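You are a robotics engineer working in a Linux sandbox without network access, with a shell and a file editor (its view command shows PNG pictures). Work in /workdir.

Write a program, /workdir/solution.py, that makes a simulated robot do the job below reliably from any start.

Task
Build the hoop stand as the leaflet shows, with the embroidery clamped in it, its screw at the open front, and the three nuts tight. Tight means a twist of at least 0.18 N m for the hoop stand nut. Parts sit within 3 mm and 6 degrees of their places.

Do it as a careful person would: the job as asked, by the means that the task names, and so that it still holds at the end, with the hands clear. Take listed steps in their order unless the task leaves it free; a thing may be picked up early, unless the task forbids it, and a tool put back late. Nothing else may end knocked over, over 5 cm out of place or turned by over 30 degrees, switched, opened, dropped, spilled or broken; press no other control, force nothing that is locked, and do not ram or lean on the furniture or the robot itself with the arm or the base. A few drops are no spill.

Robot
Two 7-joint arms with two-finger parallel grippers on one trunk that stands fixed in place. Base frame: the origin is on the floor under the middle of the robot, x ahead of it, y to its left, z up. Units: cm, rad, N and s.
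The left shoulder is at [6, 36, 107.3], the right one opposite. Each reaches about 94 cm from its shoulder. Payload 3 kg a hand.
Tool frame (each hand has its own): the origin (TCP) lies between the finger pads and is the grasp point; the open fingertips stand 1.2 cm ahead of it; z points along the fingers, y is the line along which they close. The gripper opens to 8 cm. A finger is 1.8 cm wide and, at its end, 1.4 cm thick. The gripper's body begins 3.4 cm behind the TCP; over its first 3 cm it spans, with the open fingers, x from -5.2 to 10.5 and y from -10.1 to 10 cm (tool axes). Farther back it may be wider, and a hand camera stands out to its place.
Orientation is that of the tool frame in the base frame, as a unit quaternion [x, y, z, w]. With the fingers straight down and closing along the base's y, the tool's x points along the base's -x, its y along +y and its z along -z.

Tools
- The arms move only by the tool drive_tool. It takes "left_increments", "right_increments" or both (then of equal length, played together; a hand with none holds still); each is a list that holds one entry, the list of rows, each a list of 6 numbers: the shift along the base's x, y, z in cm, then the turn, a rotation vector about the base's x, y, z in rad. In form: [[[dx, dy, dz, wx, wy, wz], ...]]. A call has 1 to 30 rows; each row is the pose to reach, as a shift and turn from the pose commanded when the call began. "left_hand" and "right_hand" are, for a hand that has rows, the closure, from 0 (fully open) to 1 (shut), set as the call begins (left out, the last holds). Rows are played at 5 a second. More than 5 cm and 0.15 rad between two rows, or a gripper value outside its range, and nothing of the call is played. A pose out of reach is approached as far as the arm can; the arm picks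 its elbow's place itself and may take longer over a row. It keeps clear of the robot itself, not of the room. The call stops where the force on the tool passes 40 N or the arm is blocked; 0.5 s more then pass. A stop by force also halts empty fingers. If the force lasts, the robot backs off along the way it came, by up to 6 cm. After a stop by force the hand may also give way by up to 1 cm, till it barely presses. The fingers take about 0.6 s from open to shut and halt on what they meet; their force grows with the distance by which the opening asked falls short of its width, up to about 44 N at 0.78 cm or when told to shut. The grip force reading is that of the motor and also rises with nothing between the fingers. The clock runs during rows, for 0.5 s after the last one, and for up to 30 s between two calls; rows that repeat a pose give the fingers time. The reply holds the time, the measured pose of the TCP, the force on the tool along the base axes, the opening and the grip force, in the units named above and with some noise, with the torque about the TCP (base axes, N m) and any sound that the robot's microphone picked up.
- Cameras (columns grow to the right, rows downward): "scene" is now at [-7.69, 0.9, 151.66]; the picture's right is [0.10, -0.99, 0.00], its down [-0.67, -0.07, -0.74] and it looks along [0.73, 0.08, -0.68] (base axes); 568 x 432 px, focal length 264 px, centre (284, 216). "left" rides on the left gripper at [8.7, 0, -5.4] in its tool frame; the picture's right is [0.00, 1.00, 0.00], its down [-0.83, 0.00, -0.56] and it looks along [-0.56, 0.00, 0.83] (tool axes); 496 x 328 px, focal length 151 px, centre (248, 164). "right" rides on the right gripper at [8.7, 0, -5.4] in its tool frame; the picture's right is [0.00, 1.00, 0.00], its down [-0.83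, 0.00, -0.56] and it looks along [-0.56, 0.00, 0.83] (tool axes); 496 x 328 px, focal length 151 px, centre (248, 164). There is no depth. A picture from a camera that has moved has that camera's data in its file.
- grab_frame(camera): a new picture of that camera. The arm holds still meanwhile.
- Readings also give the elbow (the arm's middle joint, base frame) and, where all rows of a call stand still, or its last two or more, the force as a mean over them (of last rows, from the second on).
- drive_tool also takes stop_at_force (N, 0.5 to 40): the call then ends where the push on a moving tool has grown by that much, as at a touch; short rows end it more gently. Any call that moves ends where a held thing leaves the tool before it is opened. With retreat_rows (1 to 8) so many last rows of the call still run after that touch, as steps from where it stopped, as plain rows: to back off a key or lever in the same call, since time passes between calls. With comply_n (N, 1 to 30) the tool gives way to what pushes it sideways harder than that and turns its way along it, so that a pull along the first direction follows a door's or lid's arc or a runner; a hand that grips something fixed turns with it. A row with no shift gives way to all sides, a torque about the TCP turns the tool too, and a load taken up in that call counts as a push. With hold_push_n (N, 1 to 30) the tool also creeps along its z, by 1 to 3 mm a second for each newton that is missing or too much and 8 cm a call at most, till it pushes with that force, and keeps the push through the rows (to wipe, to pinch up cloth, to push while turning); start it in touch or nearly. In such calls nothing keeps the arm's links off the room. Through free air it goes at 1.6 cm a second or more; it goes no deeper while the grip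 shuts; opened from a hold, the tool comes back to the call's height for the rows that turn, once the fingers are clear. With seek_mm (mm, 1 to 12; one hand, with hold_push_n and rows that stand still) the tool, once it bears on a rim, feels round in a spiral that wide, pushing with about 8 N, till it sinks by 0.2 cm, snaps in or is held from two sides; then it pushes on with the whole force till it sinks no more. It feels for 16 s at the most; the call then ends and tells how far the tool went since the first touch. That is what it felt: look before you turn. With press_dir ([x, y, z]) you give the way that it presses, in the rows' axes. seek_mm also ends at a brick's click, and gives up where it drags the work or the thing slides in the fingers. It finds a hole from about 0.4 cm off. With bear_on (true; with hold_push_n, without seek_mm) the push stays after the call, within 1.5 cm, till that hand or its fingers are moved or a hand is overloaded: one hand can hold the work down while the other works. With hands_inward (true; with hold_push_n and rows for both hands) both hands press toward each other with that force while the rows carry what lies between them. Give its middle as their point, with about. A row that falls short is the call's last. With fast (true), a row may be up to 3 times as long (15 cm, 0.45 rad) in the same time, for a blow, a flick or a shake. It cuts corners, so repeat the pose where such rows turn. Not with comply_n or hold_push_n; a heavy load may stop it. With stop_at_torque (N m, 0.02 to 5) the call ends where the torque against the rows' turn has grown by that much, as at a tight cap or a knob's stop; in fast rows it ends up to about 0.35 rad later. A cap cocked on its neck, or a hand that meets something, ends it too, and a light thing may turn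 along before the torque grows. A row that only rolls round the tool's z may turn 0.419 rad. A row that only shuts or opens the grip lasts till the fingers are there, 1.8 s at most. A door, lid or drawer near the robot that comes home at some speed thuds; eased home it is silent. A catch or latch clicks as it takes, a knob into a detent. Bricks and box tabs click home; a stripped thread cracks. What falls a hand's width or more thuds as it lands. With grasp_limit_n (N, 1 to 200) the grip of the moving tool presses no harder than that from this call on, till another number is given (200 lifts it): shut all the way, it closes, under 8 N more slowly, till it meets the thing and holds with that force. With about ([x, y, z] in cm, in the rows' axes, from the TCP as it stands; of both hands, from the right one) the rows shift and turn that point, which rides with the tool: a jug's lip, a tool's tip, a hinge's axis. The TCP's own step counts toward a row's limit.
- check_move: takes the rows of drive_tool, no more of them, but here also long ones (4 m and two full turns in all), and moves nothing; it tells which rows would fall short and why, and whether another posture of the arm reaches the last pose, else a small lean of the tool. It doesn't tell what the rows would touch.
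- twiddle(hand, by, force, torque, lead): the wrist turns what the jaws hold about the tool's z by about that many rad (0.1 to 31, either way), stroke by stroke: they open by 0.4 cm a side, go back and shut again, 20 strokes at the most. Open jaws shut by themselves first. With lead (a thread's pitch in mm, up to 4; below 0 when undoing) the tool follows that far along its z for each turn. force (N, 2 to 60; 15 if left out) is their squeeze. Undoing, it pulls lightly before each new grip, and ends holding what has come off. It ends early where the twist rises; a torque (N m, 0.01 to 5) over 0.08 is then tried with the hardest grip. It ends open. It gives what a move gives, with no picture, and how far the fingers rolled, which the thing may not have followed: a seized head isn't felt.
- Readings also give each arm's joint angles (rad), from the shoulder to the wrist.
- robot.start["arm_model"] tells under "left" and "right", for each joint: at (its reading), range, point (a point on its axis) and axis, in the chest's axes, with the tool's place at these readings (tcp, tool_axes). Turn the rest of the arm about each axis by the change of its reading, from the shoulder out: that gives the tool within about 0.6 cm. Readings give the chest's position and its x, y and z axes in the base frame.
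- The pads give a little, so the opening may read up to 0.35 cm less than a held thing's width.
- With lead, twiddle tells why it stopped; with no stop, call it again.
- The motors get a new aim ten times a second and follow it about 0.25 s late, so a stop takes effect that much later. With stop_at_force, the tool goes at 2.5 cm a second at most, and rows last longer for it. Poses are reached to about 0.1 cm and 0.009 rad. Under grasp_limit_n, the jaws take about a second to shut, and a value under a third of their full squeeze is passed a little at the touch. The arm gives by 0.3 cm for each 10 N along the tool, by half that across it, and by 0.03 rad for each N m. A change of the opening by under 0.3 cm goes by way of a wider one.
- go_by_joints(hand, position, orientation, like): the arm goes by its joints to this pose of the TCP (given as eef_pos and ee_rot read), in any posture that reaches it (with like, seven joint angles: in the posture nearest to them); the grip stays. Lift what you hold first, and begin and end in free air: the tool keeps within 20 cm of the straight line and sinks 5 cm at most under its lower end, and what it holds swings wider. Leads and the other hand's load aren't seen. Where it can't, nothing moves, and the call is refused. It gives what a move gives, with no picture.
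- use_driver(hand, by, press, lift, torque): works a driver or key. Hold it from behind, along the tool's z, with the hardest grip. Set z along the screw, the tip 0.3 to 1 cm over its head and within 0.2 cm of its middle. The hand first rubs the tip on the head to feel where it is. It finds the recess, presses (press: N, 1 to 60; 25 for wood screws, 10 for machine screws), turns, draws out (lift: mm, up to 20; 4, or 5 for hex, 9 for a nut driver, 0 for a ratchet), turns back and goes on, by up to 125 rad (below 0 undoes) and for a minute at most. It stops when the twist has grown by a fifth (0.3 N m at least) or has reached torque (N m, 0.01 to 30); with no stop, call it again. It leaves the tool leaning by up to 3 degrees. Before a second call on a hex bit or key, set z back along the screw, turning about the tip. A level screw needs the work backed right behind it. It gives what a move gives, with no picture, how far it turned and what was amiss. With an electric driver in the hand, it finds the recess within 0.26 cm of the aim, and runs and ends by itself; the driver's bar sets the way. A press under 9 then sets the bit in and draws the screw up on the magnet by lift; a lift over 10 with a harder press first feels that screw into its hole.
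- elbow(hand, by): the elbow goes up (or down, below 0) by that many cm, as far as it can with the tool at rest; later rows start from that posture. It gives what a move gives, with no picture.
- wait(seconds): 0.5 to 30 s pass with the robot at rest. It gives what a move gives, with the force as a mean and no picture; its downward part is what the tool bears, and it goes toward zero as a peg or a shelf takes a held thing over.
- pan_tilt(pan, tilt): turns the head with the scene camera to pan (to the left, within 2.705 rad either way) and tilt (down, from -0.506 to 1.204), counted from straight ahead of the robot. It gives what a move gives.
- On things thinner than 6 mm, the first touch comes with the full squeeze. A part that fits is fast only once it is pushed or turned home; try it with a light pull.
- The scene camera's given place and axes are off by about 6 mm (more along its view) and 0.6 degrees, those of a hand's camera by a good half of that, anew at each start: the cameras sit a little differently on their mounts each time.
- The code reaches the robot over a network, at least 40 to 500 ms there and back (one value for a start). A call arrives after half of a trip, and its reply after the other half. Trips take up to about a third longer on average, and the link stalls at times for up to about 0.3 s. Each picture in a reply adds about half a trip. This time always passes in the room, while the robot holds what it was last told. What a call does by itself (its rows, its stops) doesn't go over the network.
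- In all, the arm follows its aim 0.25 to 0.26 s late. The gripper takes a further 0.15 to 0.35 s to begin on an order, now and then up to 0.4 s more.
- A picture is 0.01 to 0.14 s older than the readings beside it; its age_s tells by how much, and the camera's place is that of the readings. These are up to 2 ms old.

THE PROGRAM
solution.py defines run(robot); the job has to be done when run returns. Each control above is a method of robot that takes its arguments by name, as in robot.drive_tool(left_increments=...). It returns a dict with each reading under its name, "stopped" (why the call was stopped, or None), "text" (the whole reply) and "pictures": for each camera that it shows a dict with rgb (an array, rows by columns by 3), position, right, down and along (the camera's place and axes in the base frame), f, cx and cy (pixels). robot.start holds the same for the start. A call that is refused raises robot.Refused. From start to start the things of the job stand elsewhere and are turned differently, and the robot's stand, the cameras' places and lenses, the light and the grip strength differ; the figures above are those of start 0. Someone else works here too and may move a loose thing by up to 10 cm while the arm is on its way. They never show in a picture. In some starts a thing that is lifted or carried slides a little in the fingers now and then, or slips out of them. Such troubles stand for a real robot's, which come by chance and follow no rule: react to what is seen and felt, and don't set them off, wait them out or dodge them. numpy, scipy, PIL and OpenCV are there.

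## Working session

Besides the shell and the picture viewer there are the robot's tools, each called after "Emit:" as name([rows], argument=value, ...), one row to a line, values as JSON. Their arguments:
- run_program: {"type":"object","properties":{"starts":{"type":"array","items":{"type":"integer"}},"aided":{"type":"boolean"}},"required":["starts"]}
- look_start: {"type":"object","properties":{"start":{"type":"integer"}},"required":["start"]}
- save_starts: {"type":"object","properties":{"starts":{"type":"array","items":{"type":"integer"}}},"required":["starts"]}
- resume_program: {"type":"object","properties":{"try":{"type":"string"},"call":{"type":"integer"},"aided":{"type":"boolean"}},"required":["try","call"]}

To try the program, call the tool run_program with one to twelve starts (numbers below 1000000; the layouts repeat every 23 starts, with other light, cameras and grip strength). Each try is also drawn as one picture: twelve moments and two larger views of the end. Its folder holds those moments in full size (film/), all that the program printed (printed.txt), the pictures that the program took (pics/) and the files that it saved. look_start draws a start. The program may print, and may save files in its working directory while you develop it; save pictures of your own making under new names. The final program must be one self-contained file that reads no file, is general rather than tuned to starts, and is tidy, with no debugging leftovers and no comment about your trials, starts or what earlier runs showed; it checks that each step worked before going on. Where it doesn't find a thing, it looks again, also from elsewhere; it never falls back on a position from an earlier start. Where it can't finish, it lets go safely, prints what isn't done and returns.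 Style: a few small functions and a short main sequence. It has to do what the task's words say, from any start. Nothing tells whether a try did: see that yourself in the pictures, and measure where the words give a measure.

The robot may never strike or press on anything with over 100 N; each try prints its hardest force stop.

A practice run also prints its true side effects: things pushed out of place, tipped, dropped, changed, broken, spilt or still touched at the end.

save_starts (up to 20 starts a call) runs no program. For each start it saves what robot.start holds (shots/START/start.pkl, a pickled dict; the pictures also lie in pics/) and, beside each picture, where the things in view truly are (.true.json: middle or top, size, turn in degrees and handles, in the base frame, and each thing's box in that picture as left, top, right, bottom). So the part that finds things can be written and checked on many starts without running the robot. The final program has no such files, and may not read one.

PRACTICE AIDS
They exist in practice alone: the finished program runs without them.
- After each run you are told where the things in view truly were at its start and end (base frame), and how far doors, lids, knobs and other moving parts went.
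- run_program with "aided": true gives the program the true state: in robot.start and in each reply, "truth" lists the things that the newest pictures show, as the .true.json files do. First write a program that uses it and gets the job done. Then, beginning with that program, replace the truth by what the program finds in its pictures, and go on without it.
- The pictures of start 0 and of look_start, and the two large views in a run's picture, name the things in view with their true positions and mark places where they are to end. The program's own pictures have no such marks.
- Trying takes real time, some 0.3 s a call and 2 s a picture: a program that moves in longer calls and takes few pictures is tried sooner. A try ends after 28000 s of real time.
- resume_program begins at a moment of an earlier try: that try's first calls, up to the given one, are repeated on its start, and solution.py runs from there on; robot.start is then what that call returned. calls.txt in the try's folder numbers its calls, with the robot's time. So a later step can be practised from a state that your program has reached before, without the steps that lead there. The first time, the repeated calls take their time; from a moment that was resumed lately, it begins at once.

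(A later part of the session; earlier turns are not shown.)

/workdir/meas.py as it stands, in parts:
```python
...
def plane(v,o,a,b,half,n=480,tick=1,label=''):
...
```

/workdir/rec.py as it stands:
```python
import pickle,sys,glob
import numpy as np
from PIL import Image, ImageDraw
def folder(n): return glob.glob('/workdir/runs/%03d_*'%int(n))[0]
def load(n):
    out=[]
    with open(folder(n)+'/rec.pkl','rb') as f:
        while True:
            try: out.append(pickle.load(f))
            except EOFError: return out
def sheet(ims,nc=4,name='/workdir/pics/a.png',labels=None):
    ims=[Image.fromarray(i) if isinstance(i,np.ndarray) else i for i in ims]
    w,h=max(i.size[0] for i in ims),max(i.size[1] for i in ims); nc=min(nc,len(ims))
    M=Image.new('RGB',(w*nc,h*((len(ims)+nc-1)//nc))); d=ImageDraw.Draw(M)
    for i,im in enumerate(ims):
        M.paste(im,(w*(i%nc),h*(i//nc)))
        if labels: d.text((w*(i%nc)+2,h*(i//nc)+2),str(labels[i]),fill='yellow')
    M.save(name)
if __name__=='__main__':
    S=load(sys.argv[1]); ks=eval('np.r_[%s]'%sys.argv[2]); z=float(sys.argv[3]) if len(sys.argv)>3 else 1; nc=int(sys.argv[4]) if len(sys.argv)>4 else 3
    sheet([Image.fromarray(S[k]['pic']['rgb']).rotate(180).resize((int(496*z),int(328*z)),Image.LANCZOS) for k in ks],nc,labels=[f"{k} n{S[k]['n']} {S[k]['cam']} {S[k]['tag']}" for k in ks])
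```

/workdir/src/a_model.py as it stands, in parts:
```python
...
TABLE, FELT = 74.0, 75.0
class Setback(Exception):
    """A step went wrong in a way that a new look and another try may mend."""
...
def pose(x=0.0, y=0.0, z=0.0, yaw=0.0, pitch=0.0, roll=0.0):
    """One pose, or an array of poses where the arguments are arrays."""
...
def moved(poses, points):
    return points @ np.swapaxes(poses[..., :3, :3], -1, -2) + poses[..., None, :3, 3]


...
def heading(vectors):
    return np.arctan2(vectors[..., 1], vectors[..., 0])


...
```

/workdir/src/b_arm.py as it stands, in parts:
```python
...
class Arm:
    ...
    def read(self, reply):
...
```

Emit:
run_program(starts=[92,96,98,99,104,106,107,108,109,111,113,114], aided=true)

```text
start 92: the program ran to its end; ended at 97 s after 62 calls; force stops 0; side effects: none; picture: runs/019_start92/film.png
truly, at the start (base frame, cm): hoop stand base middle [83.2, 2.8, 76.0], turned -90.0 degrees; walnut leg middle [64.8, 36.2, 81.6], turned -90.0 degrees; walnut leg middle [64.8, 31.2, 81.6], turned -90.0 degrees; walnut leg middle [64.9, 26.2, 81.6], turned -90.0 degrees; hoop seat ring middle [80.3, 36.1, 76.2], turned 80.0 degrees; beaded embroidery hoop middle [81.8, -22.2, 75.7], turned -90.0 degrees; walnut clamp disc middle [64.9, 19.5, 76.0], turned -90.0 degrees; walnut clamp disc middle [64.9, 12.9, 76.0], turned -90.0 degrees; walnut clamp disc middle [65.0, 6.3, 76.0], turned -90.0 degrees; brass spool pin middle [65.1, -16.5, 78.1], turned -90.0 degrees; purple nylon reel middle [62.9, -25.9, 76.9], turned 176.0 degrees; brass spool pin middle [65.1, -20.5, 78.1], turned -90.0 degrees; blue nylon reel middle [69.0, -19.5, 76.9], turned 101.0 degrees; hoop stand nut middle [65.0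, -0.1, 75.7], turned -90.0 degrees; hoop stand nut middle [65.0, -5.7, 75.7], turned -90.0 degrees; hoop stand nut middle [63.2, -13.2, 75.7], turned -124.0 degrees
truly, at the end (base frame, cm): hoop stand base middle [83.2, 2.8, 76.0], turned -90.0 degrees; walnut leg middle [64.8, 36.2, 81.6], turned -90.0 degrees; walnut leg middle [64.8, 31.2, 81.6], turned -90.0 degrees; walnut leg middle [64.9, 26.2, 81.6], turned -90.0 degrees; hoop seat ring middle [80.3, 36.1, 76.2], turned 80.0 degrees; beaded embroidery hoop middle [81.8, -22.2, 75.7], turned -90.0 degrees; walnut clamp disc middle [64.9, 19.5, 76.0], turned -90.0 degrees; walnut clamp disc middle [64.9, 12.9, 76.0], turned -90.0 degrees; walnut clamp disc middle [65.0, 6.3, 76.0], turned -90.0 degrees; brass spool pin middle [65.1, -16.5, 78.1], turned -90.0 degrees; purple nylon reel middle [62.9, -25.9, 76.9], turned 176.0 degrees; brass spool pin middle [65.1, -20.5, 78.1], turned -90.0 degrees; blue nylon reel middle [69.0, -19.5, 76.9], turned 101.0 degrees; hoop stand nut middle [65.0, -0.1, 75.7], turned -90.0 degrees; hoop stand nut middle [65.0, -5.7, 75.7], turned -90.0 degrees; hoop stand nut middle [63.2, -13.2, 75.7], turned -124.0 degrees

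start 96: the program ran to its end; ended at 115 s after 62 calls; force stops 0; side effects: none; picture: runs/019_start96/film.png
truly, at the start (base frame, cm): hoop stand base middle [83.7, 2.5, 76.0], turned -90.0 degrees; walnut leg middle [65.5, 36.0, 81.6], turned -90.0 degrees; walnut leg middle [65.5, 31.0, 81.6], turned -90.0 degrees; walnut leg middle [65.5, 26.0, 81.6], turned -90.0 degrees; hoop seat ring middle [78.4, 37.7, 76.6], turned -82.0 degrees; beaded embroidery hoop middle [83.1, -24.0, 75.7], turned 92.0 degrees; walnut clamp disc middle [65.5, 19.3, 76.0], turned -90.0 degrees; walnut clamp disc middle [65.5, 12.7, 76.0], turned -90.0 degrees; walnut clamp disc middle [65.5, 6.1, 76.0], turned -90.0 degrees; brass spool pin middle [65.5, -16.7, 78.1], turned -90.0 degrees; purple nylon reel middle [71.2, 0.1, 76.9], turned -28.0 degrees; brass spool pin middle [65.5, -20.7, 78.1], turned -90.0 degrees; blue nylon reel middle [78.0, -35.9, 76.9], turned -150.0 degrees; hoop stand nut middle [65.5, -0.3, 75.7], turned -90.0 degrees; hoop stand nut middle [65.5, -5.9, 75.7], turned -90.0 degrees; hoop stand nut middle [65.5, -11.5, 75.7], turned -90.0 degrees
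truly, at the end (base frame, cm): hoop stand base middle [83.7, 2.5, 76.0], turned -90.0 degrees; walnut leg middle [65.5, 36.0, 81.6], turned -90.0 degrees; walnut leg middle [65.5, 31.0, 81.6], turned -90.0 degrees; walnut leg middle [65.5, 26.0, 81.6], turned -90.0 degrees; hoop seat ring middle [78.4, 37.7, 76.6], turned -82.0 degrees; beaded embroidery hoop middle [83.1, -24.0, 75.7], turned 92.0 degrees; walnut clamp disc middle [65.5, 19.3, 76.0], turned -90.0 degrees; walnut clamp disc middle [65.5, 12.7, 76.0], turned -90.0 degrees; walnut clamp disc middle [65.5, 6.1, 76.0], turned -90.0 degrees; brass spool pin middle [65.5, -16.7, 78.1], turned -90.0 degrees; purple nylon reel middle [71.2, 0.1, 76.9], turned -28.0 degrees; brass spool pin middle [65.5, -20.7, 78.1], turned -90.0 degrees; blue nylon reel middle [78.0, -35.9, 76.9], turned -150.0 degrees; hoop stand nut middle [65.5, -0.3, 75.7], turned -90.0 degrees; hoop stand nut middle [65.5, -5.9, 75.7], turned -90.0 degrees; hoop stand nut middle [65.5, -11.5, 75.7], turned -90.0 degrees

start 98: the program ran to its end; ended at 101 s after 62 calls; force stops 0; side effects: none; picture: runs/019_start98/film.png
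truly, at the start (base frame, cm): hoop stand base middle [83.7, 2.5, 76.0], turned -90.0 degrees; walnut leg middle [65.5, 36.0, 81.6], turned -90.0 degrees; walnut leg middle [65.5, 31.0, 81.6], turned -90.0 degrees; walnut leg middle [65.5, 26.0, 81.6], turned -90.0 degrees; hoop seat ring middle [79.1, 38.4, 76.6], turned 160.0 degrees; beaded embroidery hoop middle [82.2, -22.5, 75.7], turned -90.0 degrees; walnut clamp disc middle [65.5, 19.3, 76.0], turned -90.0 degrees; walnut clamp disc middle [65.5, 12.7, 76.0], turned -90.0 degrees; walnut clamp disc middle [65.5, 6.1, 76.0], turned -90.0 degrees; brass spool pin middle [65.5, -16.7, 78.1], turned -90.0 degrees; purple nylon reel middle [73.2, -34.5, 76.9], turned 78.0 degrees; brass spool pin middle [65.5, -20.7, 78.1], turned -90.0 degrees; blue nylon reel middle [70.1, 0.0, 76.9], turned 83.0 degrees; hoop stand nut middle [65.5, -0.3, 75.7], turned -90.0 degrees; hoop stand nut middle [65.5, -5.9, 75.7], turned -90.0 degrees; hoop stand nut middle [65.5, -11.5, 75.7], turned -90.0 degrees
truly, at the end (base frame, cm): hoop stand base middle [83.7, 2.5, 76.0], turned -90.0 degrees; walnut leg middle [65.5, 36.0, 81.6], turned -90.0 degrees; walnut leg middle [65.5, 31.0, 81.6], turned -90.0 degrees; walnut leg middle [65.5, 26.0, 81.6], turned -90.0 degrees; hoop seat ring middle [79.1, 38.4, 76.6], turned 160.0 degrees; beaded embroidery hoop middle [82.2, -22.5, 75.7], turned -90.0 degrees; walnut clamp disc middle [65.5, 19.3, 76.0], turned -90.0 degrees; walnut clamp disc middle [65.5, 12.7, 76.0], turned -90.0 degrees; walnut clamp disc middle [65.5, 6.1, 76.0], turned -90.0 degrees; brass spool pin middle [65.5, -16.7, 78.1], turned -90.0 degrees; purple nylon reel middle [73.2, -34.5, 76.9],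 turned 78.0 degrees; brass spool pin middle [65.5, -20.7, 78.1], turned -90.0 degrees; blue nylon reel middle [70.1, 0.0, 76.9], turned 83.0 degrees; hoop stand nut middle [65.5, -0.3, 75.7], turned -90.0 degrees; hoop stand nut middle [65.5, -5.9, 75.7], turned -90.0 degrees; hoop stand nut middle [65.5, -11.5, 75.7], turned -90.0 degrees

start 99: the program ran to its end; ended at 90 s after 62 calls; force stops 0; side effects: none; picture: runs/019_start99/film.png
truly, at the start (base frame, cm): hoop stand base middle [79.8, -9.6, 76.0], turned -98.0 degrees; walnut leg middle [65.5, 26.0, 81.6], turned -90.0 degrees; walnut leg middle [65.5, 21.0, 81.6], turned -90.0 degrees; walnut leg middle [65.5, 16.0, 81.6], turned -90.0 degrees; hoop seat ring middle [78.7, 14.2, 77.0], turned 0.0 degrees; beaded embroidery hoop middle [82.2, -32.5, 75.7], turned -90.0 degrees; walnut clamp disc middle [65.5, 9.3, 76.0], turned -90.0 degrees; walnut clamp disc middle [65.5, 2.7, 76.0], turned -90.0 degrees; walnut clamp disc middle [65.5, -3.9, 76.0], turned -90.0 degrees; brass spool pin middle [65.5, -26.7, 78.1], turned -90.0 degrees; purple nylon reel middle [61.4, -44.7, 76.9], turned -58.0 degrees; brass spool pin middle [65.5, -30.7, 78.1], turned -90.0 degrees; blue nylon reel middle [66.4, -48.6, 75.9], turned 135.0 degrees; hoop stand nut middle [64.0, -8.8, 75.7], turned -26.0 degrees; hoop stand nut middle [65.5, -15.9, 75.7], turned -90.0 degrees; hoop stand nut middle [65.5, -21.5, 75.7], turned -90.0 degrees
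truly, at the end (base frame, cm): hoop stand base middle [79.8, -9.6, 76.0], turned -98.0 degrees; walnut leg middle [65.5, 26.0, 81.6], turned -90.0 degrees; walnut leg middle [65.5, 21.0, 81.6], turned -90.0 degrees; walnut leg middle [65.5, 16.0, 81.6], turned -90.0 degrees; hoop seat ring middle [78.7, 14.2, 77.0], turned 0.0 degrees; beaded embroidery hoop middle [82.2, -32.5, 75.7], turned -90.0 degrees; walnut clamp disc middle [65.5, 9.3, 76.0], turned -90.0 degrees; walnut clamp disc middle [65.5, 2.7, 76.0], turned -90.0 degrees; walnut clamp disc middle [65.5, -3.9, 76.0], turned -90.0 degrees; brass spool pin middle [65.5, -26.7, 78.1], turned -90.0 degrees; purple nylon reel middle [61.4, -44.7, 76.9], turned -58.0 degrees; brass spool pin middle [65.5, -30.7, 78.1], turned -90.0 degrees; blue nylon reel middle [66.4, -48.6, 75.9], turned 135.0 degrees; hoop stand nut middle [64.0, -8.8, 75.7], turned -26.0 degrees; hoop stand nut middle [65.5, -15.9, 75.7], turned -90.0 degrees; hoop stand nut middle [65.5, -21.5, 75.7], turned -90.0 degrees

start 104: the program ran to its end; ended at 89 s after 62 calls; force stops 0; side effects: none; picture: runs/019_start104/film.png
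truly, at the start (base frame, cm): hoop stand base middle [79.4, 15.4, 76.0], turned 80.0 degrees; walnut leg middle [65.5, 46.0, 81.6], turned -90.0 degrees; walnut leg middle [65.5, 41.0, 81.6], turned -90.0 degrees; walnut leg middle [65.5, 36.0, 81.6], turned -90.0 degrees; hoop seat ring middle [79.9, 46.0, 76.5], turned 25.0 degrees; beaded embroidery hoop middle [81.6, -10.8, 75.7], turned -98.0 degrees; walnut clamp disc middle [65.5, 29.3, 76.0], turned -90.0 degrees; walnut clamp disc middle [65.5, 22.7, 76.0], turned -90.0 degrees; walnut clamp disc middle [65.5, 16.1, 76.0], turned -90.0 degrees; brass spool pin middle [65.5, -6.7, 78.1], turned -90.0 degrees; purple nylon reel middle [64.6, -18.5, 76.9], turned 129.0 degrees; brass spool pin middle [65.5, -10.7, 78.1], turned -90.0 degrees; blue nylon reel middle [76.9, -29.9, 75.3], turned 9.0 degrees; hoop stand nut middle [65.5, 9.7, 75.7], turned -90.0 degrees; hoop stand nut middle [65.5, 4.1, 75.7], turned -90.0 degrees; hoop stand nut middle [65.5, -1.5, 75.7], turned -90.0 degrees
truly, at the end (base frame, cm): hoop stand base middle [79.4, 15.4, 76.0], turned 80.0 degrees; walnut leg middle [65.5, 46.0, 81.6], turned -90.0 degrees; walnut leg middle [65.5, 41.0, 81.6], turned -90.0 degrees; walnut leg middle [65.5, 36.0, 81.6], turned -90.0 degrees; hoop seat ring middle [79.9, 46.0, 76.5], turned 25.0 degrees; beaded embroidery hoop middle [81.6, -10.8, 75.7], turned -98.0 degrees; walnut clamp disc middle [65.5, 29.3, 76.0], turned -90.0 degrees; walnut clamp disc middle [65.5, 22.7, 76.0], turned -90.0 degrees; walnut clamp disc middle [65.5, 16.1, 76.0], turned -90.0 degrees; brass spool pin middle [65.5, -6.7, 78.1], turned -90.0 degrees; purple nylon reel middle [64.6, -18.5, 76.9], turned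 129.0 degrees; brass spool pin middle [65.5, -10.7, 78.1], turned -90.0 degrees; blue nylon reel middle [76.9, -29.9, 75.3], turned 9.0 degrees; hoop stand nut middle [65.5, 9.7, 75.7], turned -90.0 degrees; hoop stand nut middle [65.5, 4.1, 75.7], turned -90.0 degrees; hoop stand nut middle [65.5, -1.5, 75.7], turned -90.0 degrees

start 106: the program ran to its end; ended at 96 s after 62 calls; force stops 0; side effects: none; picture: runs/019_start106/film.png
truly, at the start (base frame, cm): hoop stand base middle [88.7, -7.5, 76.0], turned -90.0 degrees; walnut leg middle [70.5, 26.0, 81.6], turned -90.0 degrees; walnut leg middle [70.5, 21.0, 81.6], turned -90.0 degrees; walnut leg middle [70.5, 16.0, 81.6], turned -90.0 degrees; hoop seat ring middle [84.1, 22.2, 77.0], turned -94.0 degrees; beaded embroidery hoop middle [87.2, -32.5, 75.7], turned -90.0 degrees; walnut clamp disc middle [70.5, 9.3, 76.0], turned -90.0 degrees; walnut clamp disc middle [70.5, 2.7, 76.0], turned -90.0 degrees; walnut clamp disc middle [70.5, -3.9, 76.0], turned -90.0 degrees; brass spool pin middle [70.5, -26.7, 78.1], turned -90.0 degrees; purple nylon reel middle [77.1, -11.2, 76.9], turned 82.0 degrees; brass spool pin middle [70.5, -30.7, 78.1], turned -90.0 degrees; blue nylon reel middle [65.8, -36.6, 76.9], turned 52.0 degrees; hoop stand nut middle [70.5, -10.3, 75.7], turned -90.0 degrees; hoop stand nut middle [70.5, -15.9, 75.7], turned -90.0 degrees; hoop stand nut middle [70.5, -21.5, 75.7], turned -90.0 degrees
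truly, at the end (base frame, cm): hoop stand base middle [88.7, -7.5, 76.0], turned -90.0 degrees; walnut leg middle [70.5, 26.0, 81.6], turned -90.0 degrees; walnut leg middle [70.5, 21.0, 81.6], turned -90.0 degrees; walnut leg middle [70.5, 16.0, 81.6], turned -90.0 degrees; hoop seat ring middle [84.1, 22.2, 77.0], turned -94.0 degrees; beaded embroidery hoop middle [87.2, -32.5, 75.7], turned -90.0 degrees; walnut clamp disc middle [70.5, 9.3, 76.0], turned -90.0 degrees; walnut clamp disc middle [70.5, 2.7, 76.0], turned -90.0 degrees; walnut clamp disc middle [70.5, -3.9, 76.0], turned -90.0 degrees; brass spool pin middle [70.5, -26.7, 78.1], turned -90.0 degrees; purple nylon reel middle [77.1, -11.2, 76.9], turned 82.0 degrees; brass spool pin middle [70.5, -30.7, 78.1], turned -90.0 degrees; blue nylon reel middle [65.8, -36.6, 76.9], turned 52.0 degrees; hoop stand nut middle [70.5, -10.3, 75.7], turned -90.0 degrees; hoop stand nut middle [70.5, -15.9, 75.7], turned -90.0 degrees; hoop stand nut middle [70.5, -21.5, 75.7], turned -90.0 degrees

start 107: the program ran to its end; ended at 91 s after 62 calls; force stops 0; side effects: none; picture: runs/019_start107/film.png
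truly, at the start (base frame, cm): hoop stand base middle [88.1, 12.5, 76.0], turned -89.0 degrees; walnut leg middle [69.6, 45.8, 81.6], turned -89.0 degrees; walnut leg middle [69.6, 40.8, 81.6], turned -89.0 degrees; walnut leg middle [69.7, 35.8, 81.6], turned -89.0 degrees; hoop seat ring middle [83.1, 50.3, 76.3], turned -85.0 degrees; beaded embroidery hoop middle [86.8, -12.5, 75.7], turned -89.0 degrees; walnut clamp disc middle [69.7, 29.1, 76.0], turned -89.0 degrees; walnut clamp disc middle [69.8, 22.5, 76.0], turned -89.0 degrees; walnut clamp disc middle [69.8, 15.9, 76.0], turned -89.0 degrees; brass spool pin middle [70.1, -6.9, 78.1], turned -89.0 degrees; purple nylon reel middle [65.8, -24.1, 76.9], turned -156.0 degrees; brass spool pin middle [70.1, -10.9, 78.1], turned -89.0 degrees; blue nylon reel middle [70.8, -30.1, 75.9], turned -73.0 degrees; hoop stand nut middle [69.9, 9.5, 75.7], turned -89.0 degrees; hoop stand nut middle [70.0, 3.9, 75.7], turned -89.0 degrees; hoop stand nut middle [70.0, -1.7, 75.7], turned -89.0 degrees
truly, at the end (base frame, cm): hoop stand base middle [88.1, 12.5, 76.0], turned -89.0 degrees; walnut leg middle [69.6, 45.8, 81.6], turned -89.0 degrees; walnut leg middle [69.6, 40.8, 81.6], turned -89.0 degrees; walnut leg middle [69.7, 35.8, 81.6], turned -89.0 degrees; hoop seat ring middle [83.1, 50.3, 76.3], turned -85.0 degrees; beaded embroidery hoop middle [86.8, -12.5, 75.7], turned -89.0 degrees; walnut clamp disc middle [69.7, 29.1, 76.0], turned -89.0 degrees; walnut clamp disc middle [69.8, 22.5, 76.0], turned -89.0 degrees; walnut clamp disc middle [69.8, 15.9, 76.0], turned -89.0 degrees; brass spool pin middle [70.1, -6.9, 78.1], turned -89.0 degrees; purple nylon reel middle [65.8, -24.1, 76.9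], turned -156.0 degrees; brass spool pin middle [70.1, -10.9, 78.1], turned -89.0 degrees; blue nylon reel middle [70.8, -30.1, 75.9], turned -73.0 degrees; hoop stand nut middle [69.9, 9.5, 75.7], turned -89.0 degrees; hoop stand nut middle [70.0, 3.9, 75.7], turned -89.0 degrees; hoop stand nut middle [70.0, -1.7, 75.7], turned -89.0 degrees

start 108: the program ran to its end; ended at 96 s after 62 calls; force stops 0; side effects: none; picture: runs/019_start108/film.png
truly, at the start (base frame, cm): hoop stand base middle [83.7, 2.5, 76.0], turned -90.0 degrees; walnut leg middle [65.5, 36.0, 81.6], turned -90.0 degrees; walnut leg middle [65.5, 31.0, 81.6], turned -90.0 degrees; walnut leg middle [65.5, 26.0, 81.6], turned -90.0 degrees; hoop seat ring middle [76.9, 37.2, 76.2], turned -90.0 degrees; beaded embroidery hoop middle [82.2, -22.5, 75.7], turned -90.0 degrees; walnut clamp disc middle [65.5, 19.3, 76.0], turned -90.0 degrees; walnut clamp disc middle [65.5, 12.7, 76.0], turned -90.0 degrees; walnut clamp disc middle [65.5, 6.1, 76.0], turned -90.0 degrees; brass spool pin middle [65.5, -16.7, 78.1], turned -90.0 degrees; purple nylon reel middle [63.1, -24.2, 76.9], turned -107.0 degrees; brass spool pin middle [65.5, -20.7, 78.1], turned -90.0 degrees; blue nylon reel middle [60.3, -39.9, 75.3], turned 171.0 degrees; hoop stand nut middle [65.5, -0.3, 75.7], turned -90.0 degrees; hoop stand nut middle [65.1, -4.4, 75.7], turned -168.0 degrees; hoop stand nut middle [65.5, -11.5, 75.7], turned -90.0 degrees
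truly, at the end (base frame, cm): hoop stand base middle [83.7, 2.5, 76.0], turned -90.0 degrees; walnut leg middle [65.5, 36.0, 81.6], turned -90.0 degrees; walnut leg middle [65.5, 31.0, 81.6], turned -90.0 degrees; walnut leg middle [65.5, 26.0, 81.6], turned -90.0 degrees; hoop seat ring middle [76.9, 37.2, 76.2], turned -90.0 degrees; beaded embroidery hoop middle [82.2, -22.5, 75.7], turned -90.0 degrees; walnut clamp disc middle [65.5, 19.3, 76.0], turned -90.0 degrees; walnut clamp disc middle [65.5, 12.7, 76.0], turned -90.0 degrees; walnut clamp disc middle [65.5, 6.1, 76.0], turned -90.0 degrees; brass spool pin middle [65.5, -16.7, 78.1], turned -90.0 degrees; purple nylon reel middle [63.1, -24.2, 76.9], turned -107.0 degrees; brass spool pin middle [65.5, -20.7, 78.1], turned -90.0 degrees; blue nylon reel middle [60.3, -39.9, 75.3], turned 171.0 degrees; hoop stand nut middle [65.5, -0.3, 75.7], turned -90.0 degrees; hoop stand nut middle [65.1, -4.4, 75.7], turned -168.0 degrees; hoop stand nut middle [65.5, -11.5, 75.7], turned -90.0 degrees

start 109: the program ran to its end; ended at 93 s after 62 calls; force stops 0; side effects: none; picture: runs/019_start109/film.png
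truly, at the start (base frame, cm): hoop stand base middle [83.7, 2.5, 76.0], turned -90.0 degrees; walnut leg middle [65.5, 36.0, 81.6], turned -90.0 degrees; walnut leg middle [65.5, 31.0, 81.6], turned -90.0 degrees; walnut leg middle [65.5, 26.0, 81.6], turned -90.0 degrees; hoop seat ring middle [80.4, 30.9, 76.7], turned 165.0 degrees; beaded embroidery hoop middle [82.2, -22.5, 75.7], turned -90.0 degrees; walnut clamp disc middle [65.5, 19.3, 76.0], turned -90.0 degrees; walnut clamp disc middle [65.5, 12.7, 76.0], turned -90.0 degrees; walnut clamp disc middle [65.5, 6.1, 76.0], turned -90.0 degrees; brass spool pin middle [65.5, -16.7, 78.1], turned -90.0 degrees; purple nylon reel middle [60.5, -19.8, 76.9], turned 158.0 degrees; brass spool pin middle [65.5, -20.7, 78.1], turned -90.0 degrees; blue nylon reel middle [69.7, -19.3, 76.9], turned 59.0 degrees; hoop stand nut middle [65.5, -0.3, 75.7], turned -90.0 degrees; hoop stand nut middle [65.5, -5.9, 75.7], turned -90.0 degrees; hoop stand nut middle [64.3, -13.3, 75.7], turned 145.0 degrees
truly, at the end (base frame, cm): hoop stand base middle [83.7, 2.5, 76.0], turned -90.0 degrees; walnut leg middle [65.5, 36.0, 81.6], turned -90.0 degrees; walnut leg middle [65.5, 31.0, 81.6], turned -90.0 degrees; walnut leg middle [65.5, 26.0, 81.6], turned -90.0 degrees; hoop seat ring middle [80.4, 30.9, 76.7], turned 165.0 degrees; beaded embroidery hoop middle [82.2, -22.5, 75.7], turned -90.0 degrees; walnut clamp disc middle [65.5, 19.3, 76.0], turned -90.0 degrees; walnut clamp disc middle [65.5, 12.7, 76.0], turned -90.0 degrees; walnut clamp disc middle [65.5, 6.1, 76.0], turned -90.0 degrees; brass spool pin middle [65.5, -16.7, 78.1], turned -90.0 degrees; purple nylon reel middle [60.5, -19.8, 76.9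], turned 158.0 degrees; brass spool pin middle [65.5, -20.7, 78.1], turned -90.0 degrees; blue nylon reel middle [69.7, -19.3, 76.9], turned 59.0 degrees; hoop stand nut middle [65.5, -0.3, 75.7], turned -90.0 degrees; hoop stand nut middle [65.5, -5.9, 75.7], turned -90.0 degrees; hoop stand nut middle [64.3, -13.3, 75.7], turned 145.0 degrees

start 111: the program ran to its end; ended at 108 s after 62 calls; force stops 0; side effects: none; picture: runs/019_start111/film.png
truly, at the start (base frame, cm): hoop stand base middle [83.6, -8.6, 76.0], turned -90.0 degrees; walnut leg middle [65.3, 24.9, 81.6], turned -90.0 degrees; walnut leg middle [65.3, 19.9, 81.6], turned -90.0 degrees; walnut leg middle [65.3, 14.9, 81.6], turned -90.0 degrees; hoop seat ring middle [81.6, 28.8, 76.3], turned 17.0 degrees; beaded embroidery hoop middle [82.1, -33.6, 75.7], turned -90.0 degrees; walnut clamp disc middle [65.4, 8.2, 76.0], turned -90.0 degrees; walnut clamp disc middle [65.4, 1.6, 76.0], turned -90.0 degrees; walnut clamp disc middle [65.4, -5.0, 76.0], turned -90.0 degrees; brass spool pin middle [65.4, -27.8, 78.1], turned -90.0 degrees; purple nylon reel middle [57.6, -35.4, 75.9], turned 117.0 degrees; brass spool pin middle [65.4, -31.8, 78.1], turned -90.0 degrees; blue nylon reel middle [57.4, -10.9, 75.9], turned -156.0 degrees; hoop stand nut middle [65.4, -11.4, 75.7], turned -90.0 degrees; hoop stand nut middle [65.4, -17.0, 75.7], turned -90.0 degrees; hoop stand nut middle [65.4, -22.6, 75.7], turned -90.0 degrees
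truly, at the end (base frame, cm): hoop stand base middle [83.6, -8.6, 76.0], turned -90.0 degrees; walnut leg middle [65.3, 24.9, 81.6], turned -90.0 degrees; walnut leg middle [65.3, 19.9, 81.6], turned -90.0 degrees; walnut leg middle [65.3, 14.9, 81.6], turned -90.0 degrees; hoop seat ring middle [81.6, 28.8, 76.3], turned 17.0 degrees; beaded embroidery hoop middle [82.1, -33.6, 75.7], turned -90.0 degrees; walnut clamp disc middle [65.4, 8.2, 76.0], turned -90.0 degrees; walnut clamp disc middle [65.4, 1.6, 76.0], turned -90.0 degrees; walnut clamp disc middle [65.4, -5.0, 76.0], turned -90.0 degrees; brass spool pin middle [65.4, -27.8, 78.1], turned -90.0 degrees; purple nylon reel middle [57.6, -35.4, 75.9], turned 117.0 degrees; brass spool pin middle [65.4, -31.8, 78.1], turned -90.0 degrees; blue nylon reel middle [57.4, -10.9, 75.9], turned -156.0 degrees; hoop stand nut middle [65.4, -11.4, 75.7], turned -90.0 degrees; hoop stand nut middle [65.4, -17.0, 75.7], turned -90.0 degrees; hoop stand nut middle [65.4, -22.6, 75.7], turned -90.0 degrees

start 113: the program ran to its end; ended at 90 s after 62 calls; force stops 0; side effects: none; picture: runs/019_start113/film.png
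truly, at the start (base frame, cm): hoop stand base middle [83.7, 7.5, 76.0], turned -90.0 degrees; walnut leg middle [65.5, 41.0, 81.6], turned -90.0 degrees; walnut leg middle [65.5, 36.0, 81.6], turned -90.0 degrees; walnut leg middle [65.5, 31.0, 81.6], turned -90.0 degrees; hoop seat ring middle [78.8, 44.5, 76.4], turned -163.0 degrees; beaded embroidery hoop middle [83.2, -14.0, 75.7], turned 4.0 degrees; walnut clamp disc middle [65.5, 24.3, 76.0], turned -90.0 degrees; walnut clamp disc middle [65.5, 17.7, 76.0], turned -90.0 degrees; walnut clamp disc middle [65.5, 11.1, 76.0], turned -90.0 degrees; brass spool pin middle [65.5, -11.7, 78.1], turned -90.0 degrees; purple nylon reel middle [81.0, -26.7, 76.9], turned 101.0 degrees; brass spool pin middle [65.5, -15.7, 78.1], turned -90.0 degrees; blue nylon reel middle [57.1, -28.0, 75.9], turned -91.0 degrees; hoop stand nut middle [66.4, 6.3, 75.7], turned -89.0 degrees; hoop stand nut middle [66.5, -2.1, 75.7], turned 146.0 degrees; hoop stand nut middle [65.5, -6.5, 75.7], turned -90.0 degrees
truly, at the end (base frame, cm): hoop stand base middle [83.7, 7.5, 76.0], turned -90.0 degrees; walnut leg middle [65.5, 41.0, 81.6], turned -90.0 degrees; walnut leg middle [65.5, 36.0, 81.6], turned -90.0 degrees; walnut leg middle [65.5, 31.0, 81.6], turned -90.0 degrees; hoop seat ring middle [78.8, 44.5, 76.4], turned -163.0 degrees; beaded embroidery hoop middle [83.2, -14.0, 75.7], turned 4.0 degrees; walnut clamp disc middle [65.5, 24.3, 76.0], turned -90.0 degrees; walnut clamp disc middle [65.5, 17.7, 76.0], turned -90.0 degrees; walnut clamp disc middle [65.5, 11.1, 76.0], turned -90.0 degrees; brass spool pin middle [65.5, -11.7, 78.1], turned -90.0 degrees; purple nylon reel middle [81.0, -26.7, 76.9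], turned 101.0 degrees; brass spool pin middle [65.5, -15.7, 78.1], turned -90.0 degrees; blue nylon reel middle [57.1, -28.0, 75.9], turned -91.0 degrees; hoop stand nut middle [66.4, 6.3, 75.7], turned -89.0 degrees; hoop stand nut middle [66.5, -2.1, 75.7], turned 146.0 degrees; hoop stand nut middle [65.5, -6.5, 75.7], turned -90.0 degrees

start 114: the program ran to its end; ended at 110 s after 62 calls; force stops 0; side effects: none; picture: runs/019_start114/film.png
truly, at the start (base frame, cm): hoop stand base middle [83.7, 2.5, 76.0], turned -90.0 degrees; walnut leg middle [65.5, 36.0, 81.6], turned -90.0 degrees; walnut leg middle [65.5, 31.0, 81.6], turned -90.0 degrees; walnut leg middle [65.5, 26.0, 81.6], turned -90.0 degrees; hoop seat ring middle [81.5, 28.0, 77.0], turned -90.0 degrees; beaded embroidery hoop middle [82.2, -22.5, 75.7], turned -90.0 degrees; walnut clamp disc middle [65.5, 19.3, 76.0], turned -90.0 degrees; walnut clamp disc middle [65.5, 12.7, 76.0], turned -90.0 degrees; walnut clamp disc middle [65.5, 6.1, 76.0], turned -90.0 degrees; brass spool pin middle [65.5, -16.7, 78.1], turned -90.0 degrees; purple nylon reel middle [70.2, -11.4, 76.9], turned -69.0 degrees; brass spool pin middle [65.5, -20.7, 78.1], turned -90.0 degrees; blue nylon reel middle [60.3, -1.3, 76.9], turned -94.0 degrees; hoop stand nut middle [65.5, -0.3, 75.7], turned -90.0 degrees; hoop stand nut middle [65.5, -5.9, 75.7], turned -90.0 degrees; hoop stand nut middle [64.3, -10.8, 75.7], turned 34.0 degrees
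truly, at the end (base frame, cm): hoop stand base middle [83.7, 2.5, 76.0], turned -90.0 degrees; walnut leg middle [65.5, 36.0, 81.6], turned -90.0 degrees; walnut leg middle [65.5, 31.0, 81.6], turned -90.0 degrees; walnut leg middle [65.5, 26.0, 81.6], turned -90.0 degrees; hoop seat ring middle [81.5, 28.0, 77.0], turned -90.0 degrees; beaded embroidery hoop middle [82.2, -22.5, 75.7], turned -90.0 degrees; walnut clamp disc middle [65.5, 19.3, 76.0], turned -90.0 degrees; walnut clamp disc middle [65.5, 12.7, 76.0], turned -90.0 degrees; walnut clamp disc middle [65.5, 6.1, 76.0], turned -90.0 degrees; brass spool pin middle [65.5, -16.7, 78.1], turned -90.0 degrees; purple nylon reel middle [70.2, -11.4, 76.9], turned -69.0 degrees; brass spool pin middle [65.5, -20.7, 78.1], turned -90.0 degrees; blue nylon reel middle [60.3, -1.3, 76.9], turned -94.0 degrees; hoop stand nut middle [65.5, -0.3, 75.7], turned -90.0 degrees; hoop stand nut middle [65.5, -5.9, 75.7], turned -90.0 degrees; hoop stand nut middle [64.3, -10.8, 75.7], turned 34.0 degrees
```

```bash
cd /workdir && sed -i "s|def folder(n): .*|def folder(n): return glob.glob('/workdir/runs/%03d_start%s'%(int(str(n).split(':')[0]),(str(n).split(':')+['*'])[1]))[0]|" rec.py && cat > src/c_view.py <<'EOF'


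# ---------------------------------------------------------------- pictures

class View:
    """A picture of a hand camera. Its mount is the camera's true pose in its stated one."""

    def __init__(self, picture, hand, opening, mount):
        self.rgb = picture["rgb"].astype(np.float32)
        self.stated = pose(*picture["position"])
        axes = np.c_[picture["right"], picture["down"], picture["along"]]
        self.stated[:3, :3] = Rotation.from_matrix(axes).as_matrix()
        self.focal, self.centre = picture["f"], np.array([picture["cx"], picture["cy"]]) - 0.5
        self.camera = self.stated @ mount
        self.open = self.unhidden(hand, opening)
        red, green, blue = cv2.split(cv2.GaussianBlur(self.rgb, (0, 0), 1) + 1)
        self.felt = ((green > 1.15 * red) & (green > 1.03 * blue)) * self.open

    def unhidden(self, hand, opening):
        """1 where the gripper does not hide the scene."""
        mask = np.ones(self.rgb.shape[:2], np.float32)
        pieces = [[(x, y, z) for x in (-2.0, 2.4) for y in (-11, 11) for z in (-3.2, -6.0)]]
        for side, (a, b) in itertools.product((-1, 1), itertools.pairwise(FINGER)):
            pieces.append([(x, side * (opening / 2 + y), z) for z, half, *across in (a, b)
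                           for x in (-half, half) for y in across])
        for piece in pieces:
            corners = self.pixels(moved(hand, np.array(piece))).round().astype(np.int32)
            cv2.fillConvexPoly(mask, cv2.convexHull(corners), 0)
        return cv2.erode(mask, np.ones((5, 5)))

    def pixels(self, points):
        local = (points - self.camera[:3, 3]) @ self.camera[:3, :3]
        return self.centre + self.focal * local[..., :2] / np.maximum(local[..., 2:], 0.05)

    def ground(self, pixels, height):
        """Where the rays of these pixels meet a level plane."""
        rays = np.c_[(pixels - self.centre) / self.focal, np.ones(len(pixels))] @ self.camera[:3, :3].T
        return self.camera[:3, 3] + rays * (height - self.camera[2, 3]) / rays[:, 2:]

    def grain(self, points):
        """The length that one pixel covers on a level surface at these points."""
        rays = points - self.camera[:3, 3]
        return (rays ** 2).sum(-1) / np.maximum(-rays[..., 2], 1) / self.focal


def sample(image, pixels, how=cv2.INTER_LINEAR):
    return cv2.remap(image, pixels.astype(np.float32), None, how)


def level_grid(frame, half, step, height=0.0):
    x, y = np.meshgrid(*(np.arange(-h, h, step) for h in half), indexing="ij")
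    return moved(frame, np.stack([x, y, np.full_like(x, height)], -1))


def felt_matches(views, board, window):
    """For each pair of views, the pixels that show the same fibres of the felt."""
    step, half = 0.1, 12
    grid = level_grid(board, (20, 42), step)
    textures, usable = [], []
    for view in views:
        pixels = view.pixels(grid)
        grey = sample(np.log(view.rgb.sum(-1) + 10), pixels, cv2.INTER_CUBIC)
        textures.append(cv2.GaussianBlur(grey, (0, 0), 1.2) - cv2.GaussianBlur(grey, (0, 0), 4))
        felt = (sample(view.felt, pixels) > 0.5) & (view.grain(grid) < 0.3)
        usable.append(cv2.blur(felt.astype(np.float32), (2 * half + 9,) * 2) > 0.995)
    wide = half + window
    for a, b in itertools.combinations(range(len(views)), 2):
        here, there = [], []
        for i, j in wide + 16 * np.argwhere((usable[a] & usable[b])[wide:-wide:16, wide:-wide:16]):
            match = cv2.matchTemplate(textures[b][i - wide:i + wide + 1, j - wide:j + wide + 1],
                                      textures[a][i - half:i + half + 1, j - half:j + half + 1],
                                      cv2.TM_CCOEFF_NORMED)
            u, v = np.unravel_index(match.argmax(), match.shape)
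            if match[u, v] > 0.55 and 0 < min(u, v) and max(u, v) < 2 * window:
                shift = np.array([u + vertex(*match[u - 1:u + 2, v]), v + vertex(*match[u, v - 1:v + 2])])
                here.append(grid[i, j])
                there.append(grid[i, j] + board[:3, :2] @ (shift - window) * step)
        if here:
            yield views[a], views[a].pixels(np.array(here)), views[b], views[b].pixels(np.array(there))


def vertex(before, peak, after):
    """Where between three samples their parabola has its top."""
    return np.clip((after - before) / (2 * (2 * peak - before - after) + 1e-9), -1, 1)


def calibrate(views, board):
    """Finds the camera mount under which all views agree about the felt, and gives it to them."""
    def mismatch(values):
        for view in views:
            view.camera = view.stated @ pose(*values)
        return np.concatenate([a.ground(p, FELT) - b.ground(q, FELT) for a, p, b, q in pairs])[:, :2].ravel()

    values = np.zeros(6)
    for window in (22, 6, 3):
        pairs = list(felt_matches(views, board, window))
        if sum(len(pair[1]) for pair in pairs) < 40:
            raise Setback("too little felt was seen to check the camera")
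        for loss in ("soft_l1", "cauchy"):
            values = least_squares(mismatch, values, loss=loss, f_scale=0.03).x
        left = mismatch(values)
    DBG('cal', len(left) // 2, np.median(np.abs(left)).round(4), values.round(4))
    return pose(*values)
EOF
cat >> src/a_model.py <<'EOF'


# Sections of a finger: place along the tool's z, half width, inner and outer face from the opening.
FINGER = [(1.25, 0.9, 0.0, 1.4), (-0.8, 0.95, 0.0, 1.6), (-3.4, 1.15, 0.0, 2.7)]
EOF
cat > dv.py <<'EOF'
import sys,time,os,pickle
from rec import *
np.set_printoptions(suppress=True,precision=3,linewidth=170)
def DBG(*a): print(*a)
for f in sorted(glob.glob('/workdir/src/*.py')): exec(compile(open(f).read(),f,'exec'))
SUR=['19:%d'%s for s in [92, 96, 98, 99, 104, 106, 107, 108, 109, 111, 113, 114]]+['18:100']
def handpose(s):
    T=pose(*s['last'][s['cam']+'_eef_pos']); T[:3,:3]=Rotation.from_quat(s['last'][s['cam']+'_ee_rot']).as_matrix(); return T
def mkview(s,mount=np.eye(4)): return View(s['pic'],handpose(s),s['last'][s['cam']+'_width'],mount)
def alltruth(S):
    T={}
    for s in S:
        for t in s['truth']:
            if not any(k[0]==t['name'] and norm(np.array(k[1])-t['centre'])<.5 for k in T): T[(t['name'],tuple(t['centre']))]=t
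    return list(T.values())
def trueboard(S):
    T=alltruth(S); p=np.mean([t['centre'] for t in T if 'pin' in t['name']],0); l=np.mean([t['centre'] for t in T if 'leg' in t['name']],0)
    return pose(p[0],p[1],75,heading(l-p)-np.pi/2)@pose(10.5,21.2,0)
def mounts(n,S):
    f=folder(n)+'/mounts.pkl'
    if not os.path.exists(f):
        pickle.dump({c:calibrate([mkview(s) for s in S if s['cam']==c],trueboard(S)) for c in ('left','right')},open(f,'wb'))
    return pickle.load(open(f,'rb'))
def views(n):
    S=load(n); M=mounts(n,S); return S,[mkview(s,M[s['cam']]) for s in S]
EOF
cat > t1.py <<'EOF'
import dv
from dv import *
dv.DBG=lambda *a: print(a[1],a[2],end=' | ')
for n in SUR:
    S=load(n); B=trueboard(S); M=mounts(n,S); print()
    for c in ('left','right'):
        for tags in (['s0','s1','s2','s3','s4','s5','s6'],['s0','s1','s2','s4','s5']):
            t=time.time(); m=calibrate([mkview(s) for s in S if s['cam']==c and s['tag'] in tags],B)
            P=np.array([[0,4.2,9.4]]); print((moved(m,P)-moved(M[c],P))[0].round(2),round(time.time()-t,1),end='  ')
        print(n,c)
EOF
python3 t1.py
```

```text
1363 0.0113 | 1734 0.0134 | 
858 0.0085 | [-0.01 -0.   -0.01] 1.2  292 0.0092 | [-0.01 -0.01 -0.01] 0.6  19:92 left
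742 0.0133 | [-0.01 -0.   -0.  ] 1.2  246 0.0152 | [-0.04 -0.02 -0.01] 0.7  19:92 right
1250 0.0097 | 2147 0.013 | 
871 0.0084 | [ 0.   -0.02 -0.01] 1.2  302 0.0097 | [-0.02 -0.01  0.  ] 0.7  19:96 left
1027 0.0116 | [ 0.01 -0.01 -0.01] 1.3  338 0.0109 | [ 0.02 -0.01 -0.01] 0.7  19:96 right
1299 0.0148 | 2254 0.0141 | 
952 0.0155 | [ 0.   -0.01  0.01] 1.3  316 0.0191 | [-0.02 -0.    0.02] 0.7  19:98 left
1010 0.0137 | [-0.02  0.01 -0.01] 1.3  346 0.0072 | [-0.01 -0.01 -0.02] 0.7  19:98 right
570 0.0129 | 1866 0.0121 | 
328 0.0114 | [ 0.   -0.04 -0.02] 0.9  109 0.0095 | [-0.02 -0.06 -0.04] 0.5  19:99 left
790 0.0106 | [ 0.   -0.02 -0.03] 1.0  276 0.0075 | [ 0.02 -0.01 -0.01] 0.6  19:99 right
779 0.0152 | 1713 0.0131 | 
481 0.015 | [ 0.01 -0.02 -0.02] 0.9  147 0.0111 | [ 0.02  0.01 -0.  ] 0.6  19:104 left
801 0.0096 | [0.02 0.02 0.01] 1.1  279 0.0116 | [0.02 0.02 0.01] 0.6  19:104 right
1032 0.0118 | 1786 0.0116 | 
658 0.0091 | [-0.02 -0.   -0.01] 1.0  228 0.0072 | [-0.03  0.   -0.  ] 0.6  19:106 left
901 0.0111 | [-0.03 -0.   -0.01] 1.2  295 0.0098 | [-0.02  0.02  0.  ] 0.6  19:106 right
1329 0.0143 | 2216 0.0109 | 
1005 0.014 | [-0.01  0.    0.01] 1.2  330 0.0111 | [0.   0.02 0.01] 0.7  19:107 left
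1037 0.0063 | [-0.01  0.03  0.01] 1.3  374 0.0057 | [-0.01  0.02  0.01] 0.7  19:107 right
1279 0.0123 | 1718 0.0161 | 
915 0.0127 | [0.01 0.   0.  ] 1.2  303 0.0091 | [ 0.04 -0.03 -0.01] 0.7  19:108 left
882 0.0144 | [0.02 0.04 0.  ] 1.2  294 0.0136 | [0.03 0.05 0.02] 0.6  19:108 right
1100 0.0105 | 2403 0.0125 | 
658 0.0091 | [ 0.02 -0.02 -0.  ] 1.0  217 0.0109 | [ 0.01 -0.02 -0.01] 0.6  19:109 left
961 0.0119 | [0.01 0.01 0.01] 1.2  333 0.0101 | [0.01 0.01 0.01] 0.6  19:109 right
1394 0.0126 | 1809 0.0162 | 
977 0.0134 | [-0.    0.01  0.02] 1.2  323 0.0083 | [-0.    0.03  0.01] 0.6  19:111 left
1018 0.016 | [-0.03  0.01  0.  ] 1.3  365 0.0163 | [-0.04  0.01 -0.  ] 0.7  19:111 right
1320 0.0117 | 1604 0.0167 | 
979 0.0094 | [-0.01 -0.01 -0.01] 1.3  320 0.0095 | [-0.01 -0.   -0.01] 0.7  19:113 left
852 0.0169 | [-0.    0.02 -0.01] 1.2  296 0.018 | [-0.02  0.03 -0.01] 0.7  19:113 right
908 0.0123 | 1713 0.0143 | 
503 0.0074 | [0.02 0.01 0.01] 1.0  164 0.0082 | [0.02 0.01 0.  ] 0.6  19:114 left
894 0.0106 | [ 0.02 -0.04 -0.03] 1.2  330 0.0087 | [ 0.04 -0.04  0.02] 0.6  19:114 right
581 0.0112 | 824 0.012 | 
581 0.0112 | [0. 0. 0.] 1.0  184 0.0129 | [-0.   -0.02 -0.01] 0.6  18:100 left
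824 0.012 | [0. 0. 0.] 1.2  268 0.0104 | [-0.01 -0.01 -0.01] 0.7  18:100 right
```

```bash
cd /workdir && cat > t2.py <<'EOF'
from dv import *
C={}
for n in SUR:
    S,V=views(n); T=alltruth(S); B=trueboard(S)
    for c in ('left','right'):
        meds=np.array([np.median(v.rgb[v.felt>0],0) for s,v in zip(S,V) if s['cam']==c]); ref=np.median(meds,0)
        print(ref,meds[:,1].min(),meds[:,1].max(),end=' ; ')
        for s,v in zip(S,V):
            if s['cam']!=c or s['tag']=='park': continue
            o=v.camera[:3,3]
            def add(k,P):
                P=np.array(P,float)[None]; px=v.pixels(P); ok=(sample(v.open,px)>.9)&(norm(P-o,axis=-1)<32)
                C.setdefault(k,[]).extend(np.log((sample(v.rgb,px)[ok]+3)/(ref+3)))
            def circ(c,r,z): a=np.arange(8)*.785; return np.c_[c[0]+r*np.cos(a),c[1]+r*np.sin(a),[z]*8]
            add('table',moved(B,np.array([[-19,10,-1],[0,45,-1],[10,-46,-1],[-19,30,-1]])))
            px=np.argwhere(cv2.erode(v.felt,np.ones((5,5)))>0); px=px[np.random.randint(len(px),size=10)]; C.setdefault('felt',[]).extend(np.log((v.rgb[px[:,0],px[:,1]]+3)/(ref+3)))
            for t in T:
                c0=np.array(t['centre']); d=o-c0; d[2]=0; hd=norm(d); d/=hd; nm=t['name']
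                if 'base' in nm: add('wood',circ(c0,5,77))
                if 'disc' in nm: add('disc',circ(c0,1.1,76.5))
                if 'leg' in nm and hd>6: add('leg',[c0+d+[0,0,z] for z in (-2,-1,0,1)])
                if 'stand nut' in nm: add('nut',circ(c0,.8,76.4)); add('nut',[c0+d*1.3+[0,0,.2]] if hd>8 else circ(c0,.8,76.4))
                if 'pin' in nm and hd>6 and hd<22: add('pin',[c0+[0,0,z] for z in (-1,0,1,2)])
                if 'reel' in nm and hd>8: add(nm[:4],[c0+d*1.3*(t['tilt']<45)+[0,0,z] for z in (-.5,0,.5)])
                if 'reel' in nm and t['tilt']<45: add('white',circ(c0,.9,c0[2]+1.9))
                if 'beaded' in nm: add('cloth',circ(c0,5.3,75.2)[::2])
    print()
pickle.dump(C,open('pics/col.pkl','wb'))
cols=dict(table=(120,120,120),felt=(0,200,0),wood=(255,160,60),disc=(255,0,0),leg=(150,40,40),nut=(255,255,0),pin=(0,255,255),purp=(220,0,255),blue=(60,90,255),white=(255,255,255),cloth=(255,180,220))
ims=[]
for f in (lambda x:(x[:,0]-x[:,1],x[:,2]-x[:,1]),lambda x:(x[:,0]-x[:,1],x[:,1]*.8),lambda x:(x[:,2]-x[:,1]+.5,x[:,1]*.8)):
    im=np.zeros((640,560,3),np.uint8)
    for g in np.arange(-2,2,.5): cv2.line(im,(int(200+g*200),0),(int(200+g*200),640),(50,50,50)); cv2.line(im,(0,int(320-g*200)),(560,int(320-g*200)),(50,50,50))
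    for k in cols:
        a,b=f(np.array(C[k])); im[np.clip(320-b*200,0,639).astype(int),np.clip(200+a*200,0,559).astype(int)]=cols[k]
    ims.append(im)
sheet(ims,3)
for k in cols:
    x=np.array(C[k]); F=np.c_[x[:,0]-x[:,1],x[:,2]-x[:,1],x[:,1]]; print(k.ljust(6),len(x),*[np.percentile(F[:,i],[5,20,50,80,95]).round(2) for i in range(3)])
EOF
python3 t2.py
```

```text
[64. 91. 77.] 80.0 96.0 ; [63. 88. 74.] 77.0 100.0 ; 
[65. 81. 64.] 75.0 90.0 ; [69. 88. 69.] 73.0 99.0 ; 
[67. 89. 79.] 87.0 102.0 ; [65. 90. 73.] 62.0 101.0 ; 
[51. 70. 56.] 65.0 74.0 ; [57. 75. 60.] 64.0 84.0 ; 
[63. 87. 68.] 77.0 92.0 ; [67. 92. 77.] 78.0 103.0 ; 
[67. 84. 65.] 75.0 95.0 ; [71. 92. 72.] 76.0 101.0 ; 
[69. 97. 82.] 87.0 104.0 ; [ 81. 114.  99.] 82.0 123.0 ; 
[69. 92. 79.] 86.0 112.0 ; [75. 94. 75.] 87.0 99.0 ; 
[63. 84. 66.] 81.0 94.0 ; [69. 96. 77.] 82.0 105.0 ; 
[ 79. 103.  80.] 97.0 107.0 ; [ 79. 102.  79.] 77.0 115.0 ; 
[66. 90. 74.] 83.0 92.0 ; [69. 88. 69.] 75.0 94.0 ; 
[61. 80. 64.] 69.0 91.0 ; [60. 82. 65.] 69.0 94.0 ; 
[60.5 76.5 58. ] 70.0 84.0 ; [59.5 76.5 58.5] 73.0 84.0 ; 
table  157 [0.41 0.42 0.44 0.45 0.47] [-0.11 -0.09 -0.07 -0.05 -0.03] [-0.17 -0.    0.13  0.29  0.41]
felt   2780 [-0.04 -0.02  0.    0.02  0.04] [-0.04 -0.02 -0.    0.01  0.03] [-0.36 -0.14  0.01  0.12  0.22]
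wood   479 [0.44 0.46 0.48 0.49 0.5 ] [-0.14 -0.12 -0.09 -0.05 -0.01] [0.4  0.46 0.54 0.6  0.67]
disc   2523 [0.41 0.46 0.52 0.55 0.58] [-0.06 -0.03  0.01  0.08  0.13] [-0.54 -0.28 -0.14  0.05  0.27]
leg    1079 [0.47 0.53 0.59 0.62 0.66] [-0.32 -0.25 -0.2  -0.15  0.  ] [-1.14 -0.98 -0.79 -0.61 -0.4 ]
nut    3339 [0.26 0.37 0.5  0.53 0.56] [-1.13 -0.71 -0.63 -0.46  0.  ] [-0.68 -0.01  0.21  0.62  1.02]
pin    874 [0.36 0.47 0.56 0.63 0.7 ] [-1.2  -1.02 -0.78 -0.56 -0.45] [-0.6  -0.5  -0.4  -0.3  -0.19]
purp   278 [0.64 0.7  0.73 0.78 0.81] [0.83 0.94 1.   1.04 1.09] [-1.55 -1.38 -1.2  -1.04 -0.85]
blue   238 [-0.17 -0.12 -0.08 -0.02  0.1 ] [0.69 0.8  0.84 0.87 0.91] [-1.29 -1.13 -0.96 -0.69 -0.21]
white  1356 [0.27 0.29 0.31 0.32 0.33] [0.12 0.13 0.14 0.16 0.18] [0.5  0.68 0.79 0.92 1.12]
cloth  332 [0.32 0.33 0.33 0.35 0.47] [-0.2   0.07  0.09  0.1   0.1 ] [-0.43  0.44  0.55  0.63  0.71]
```

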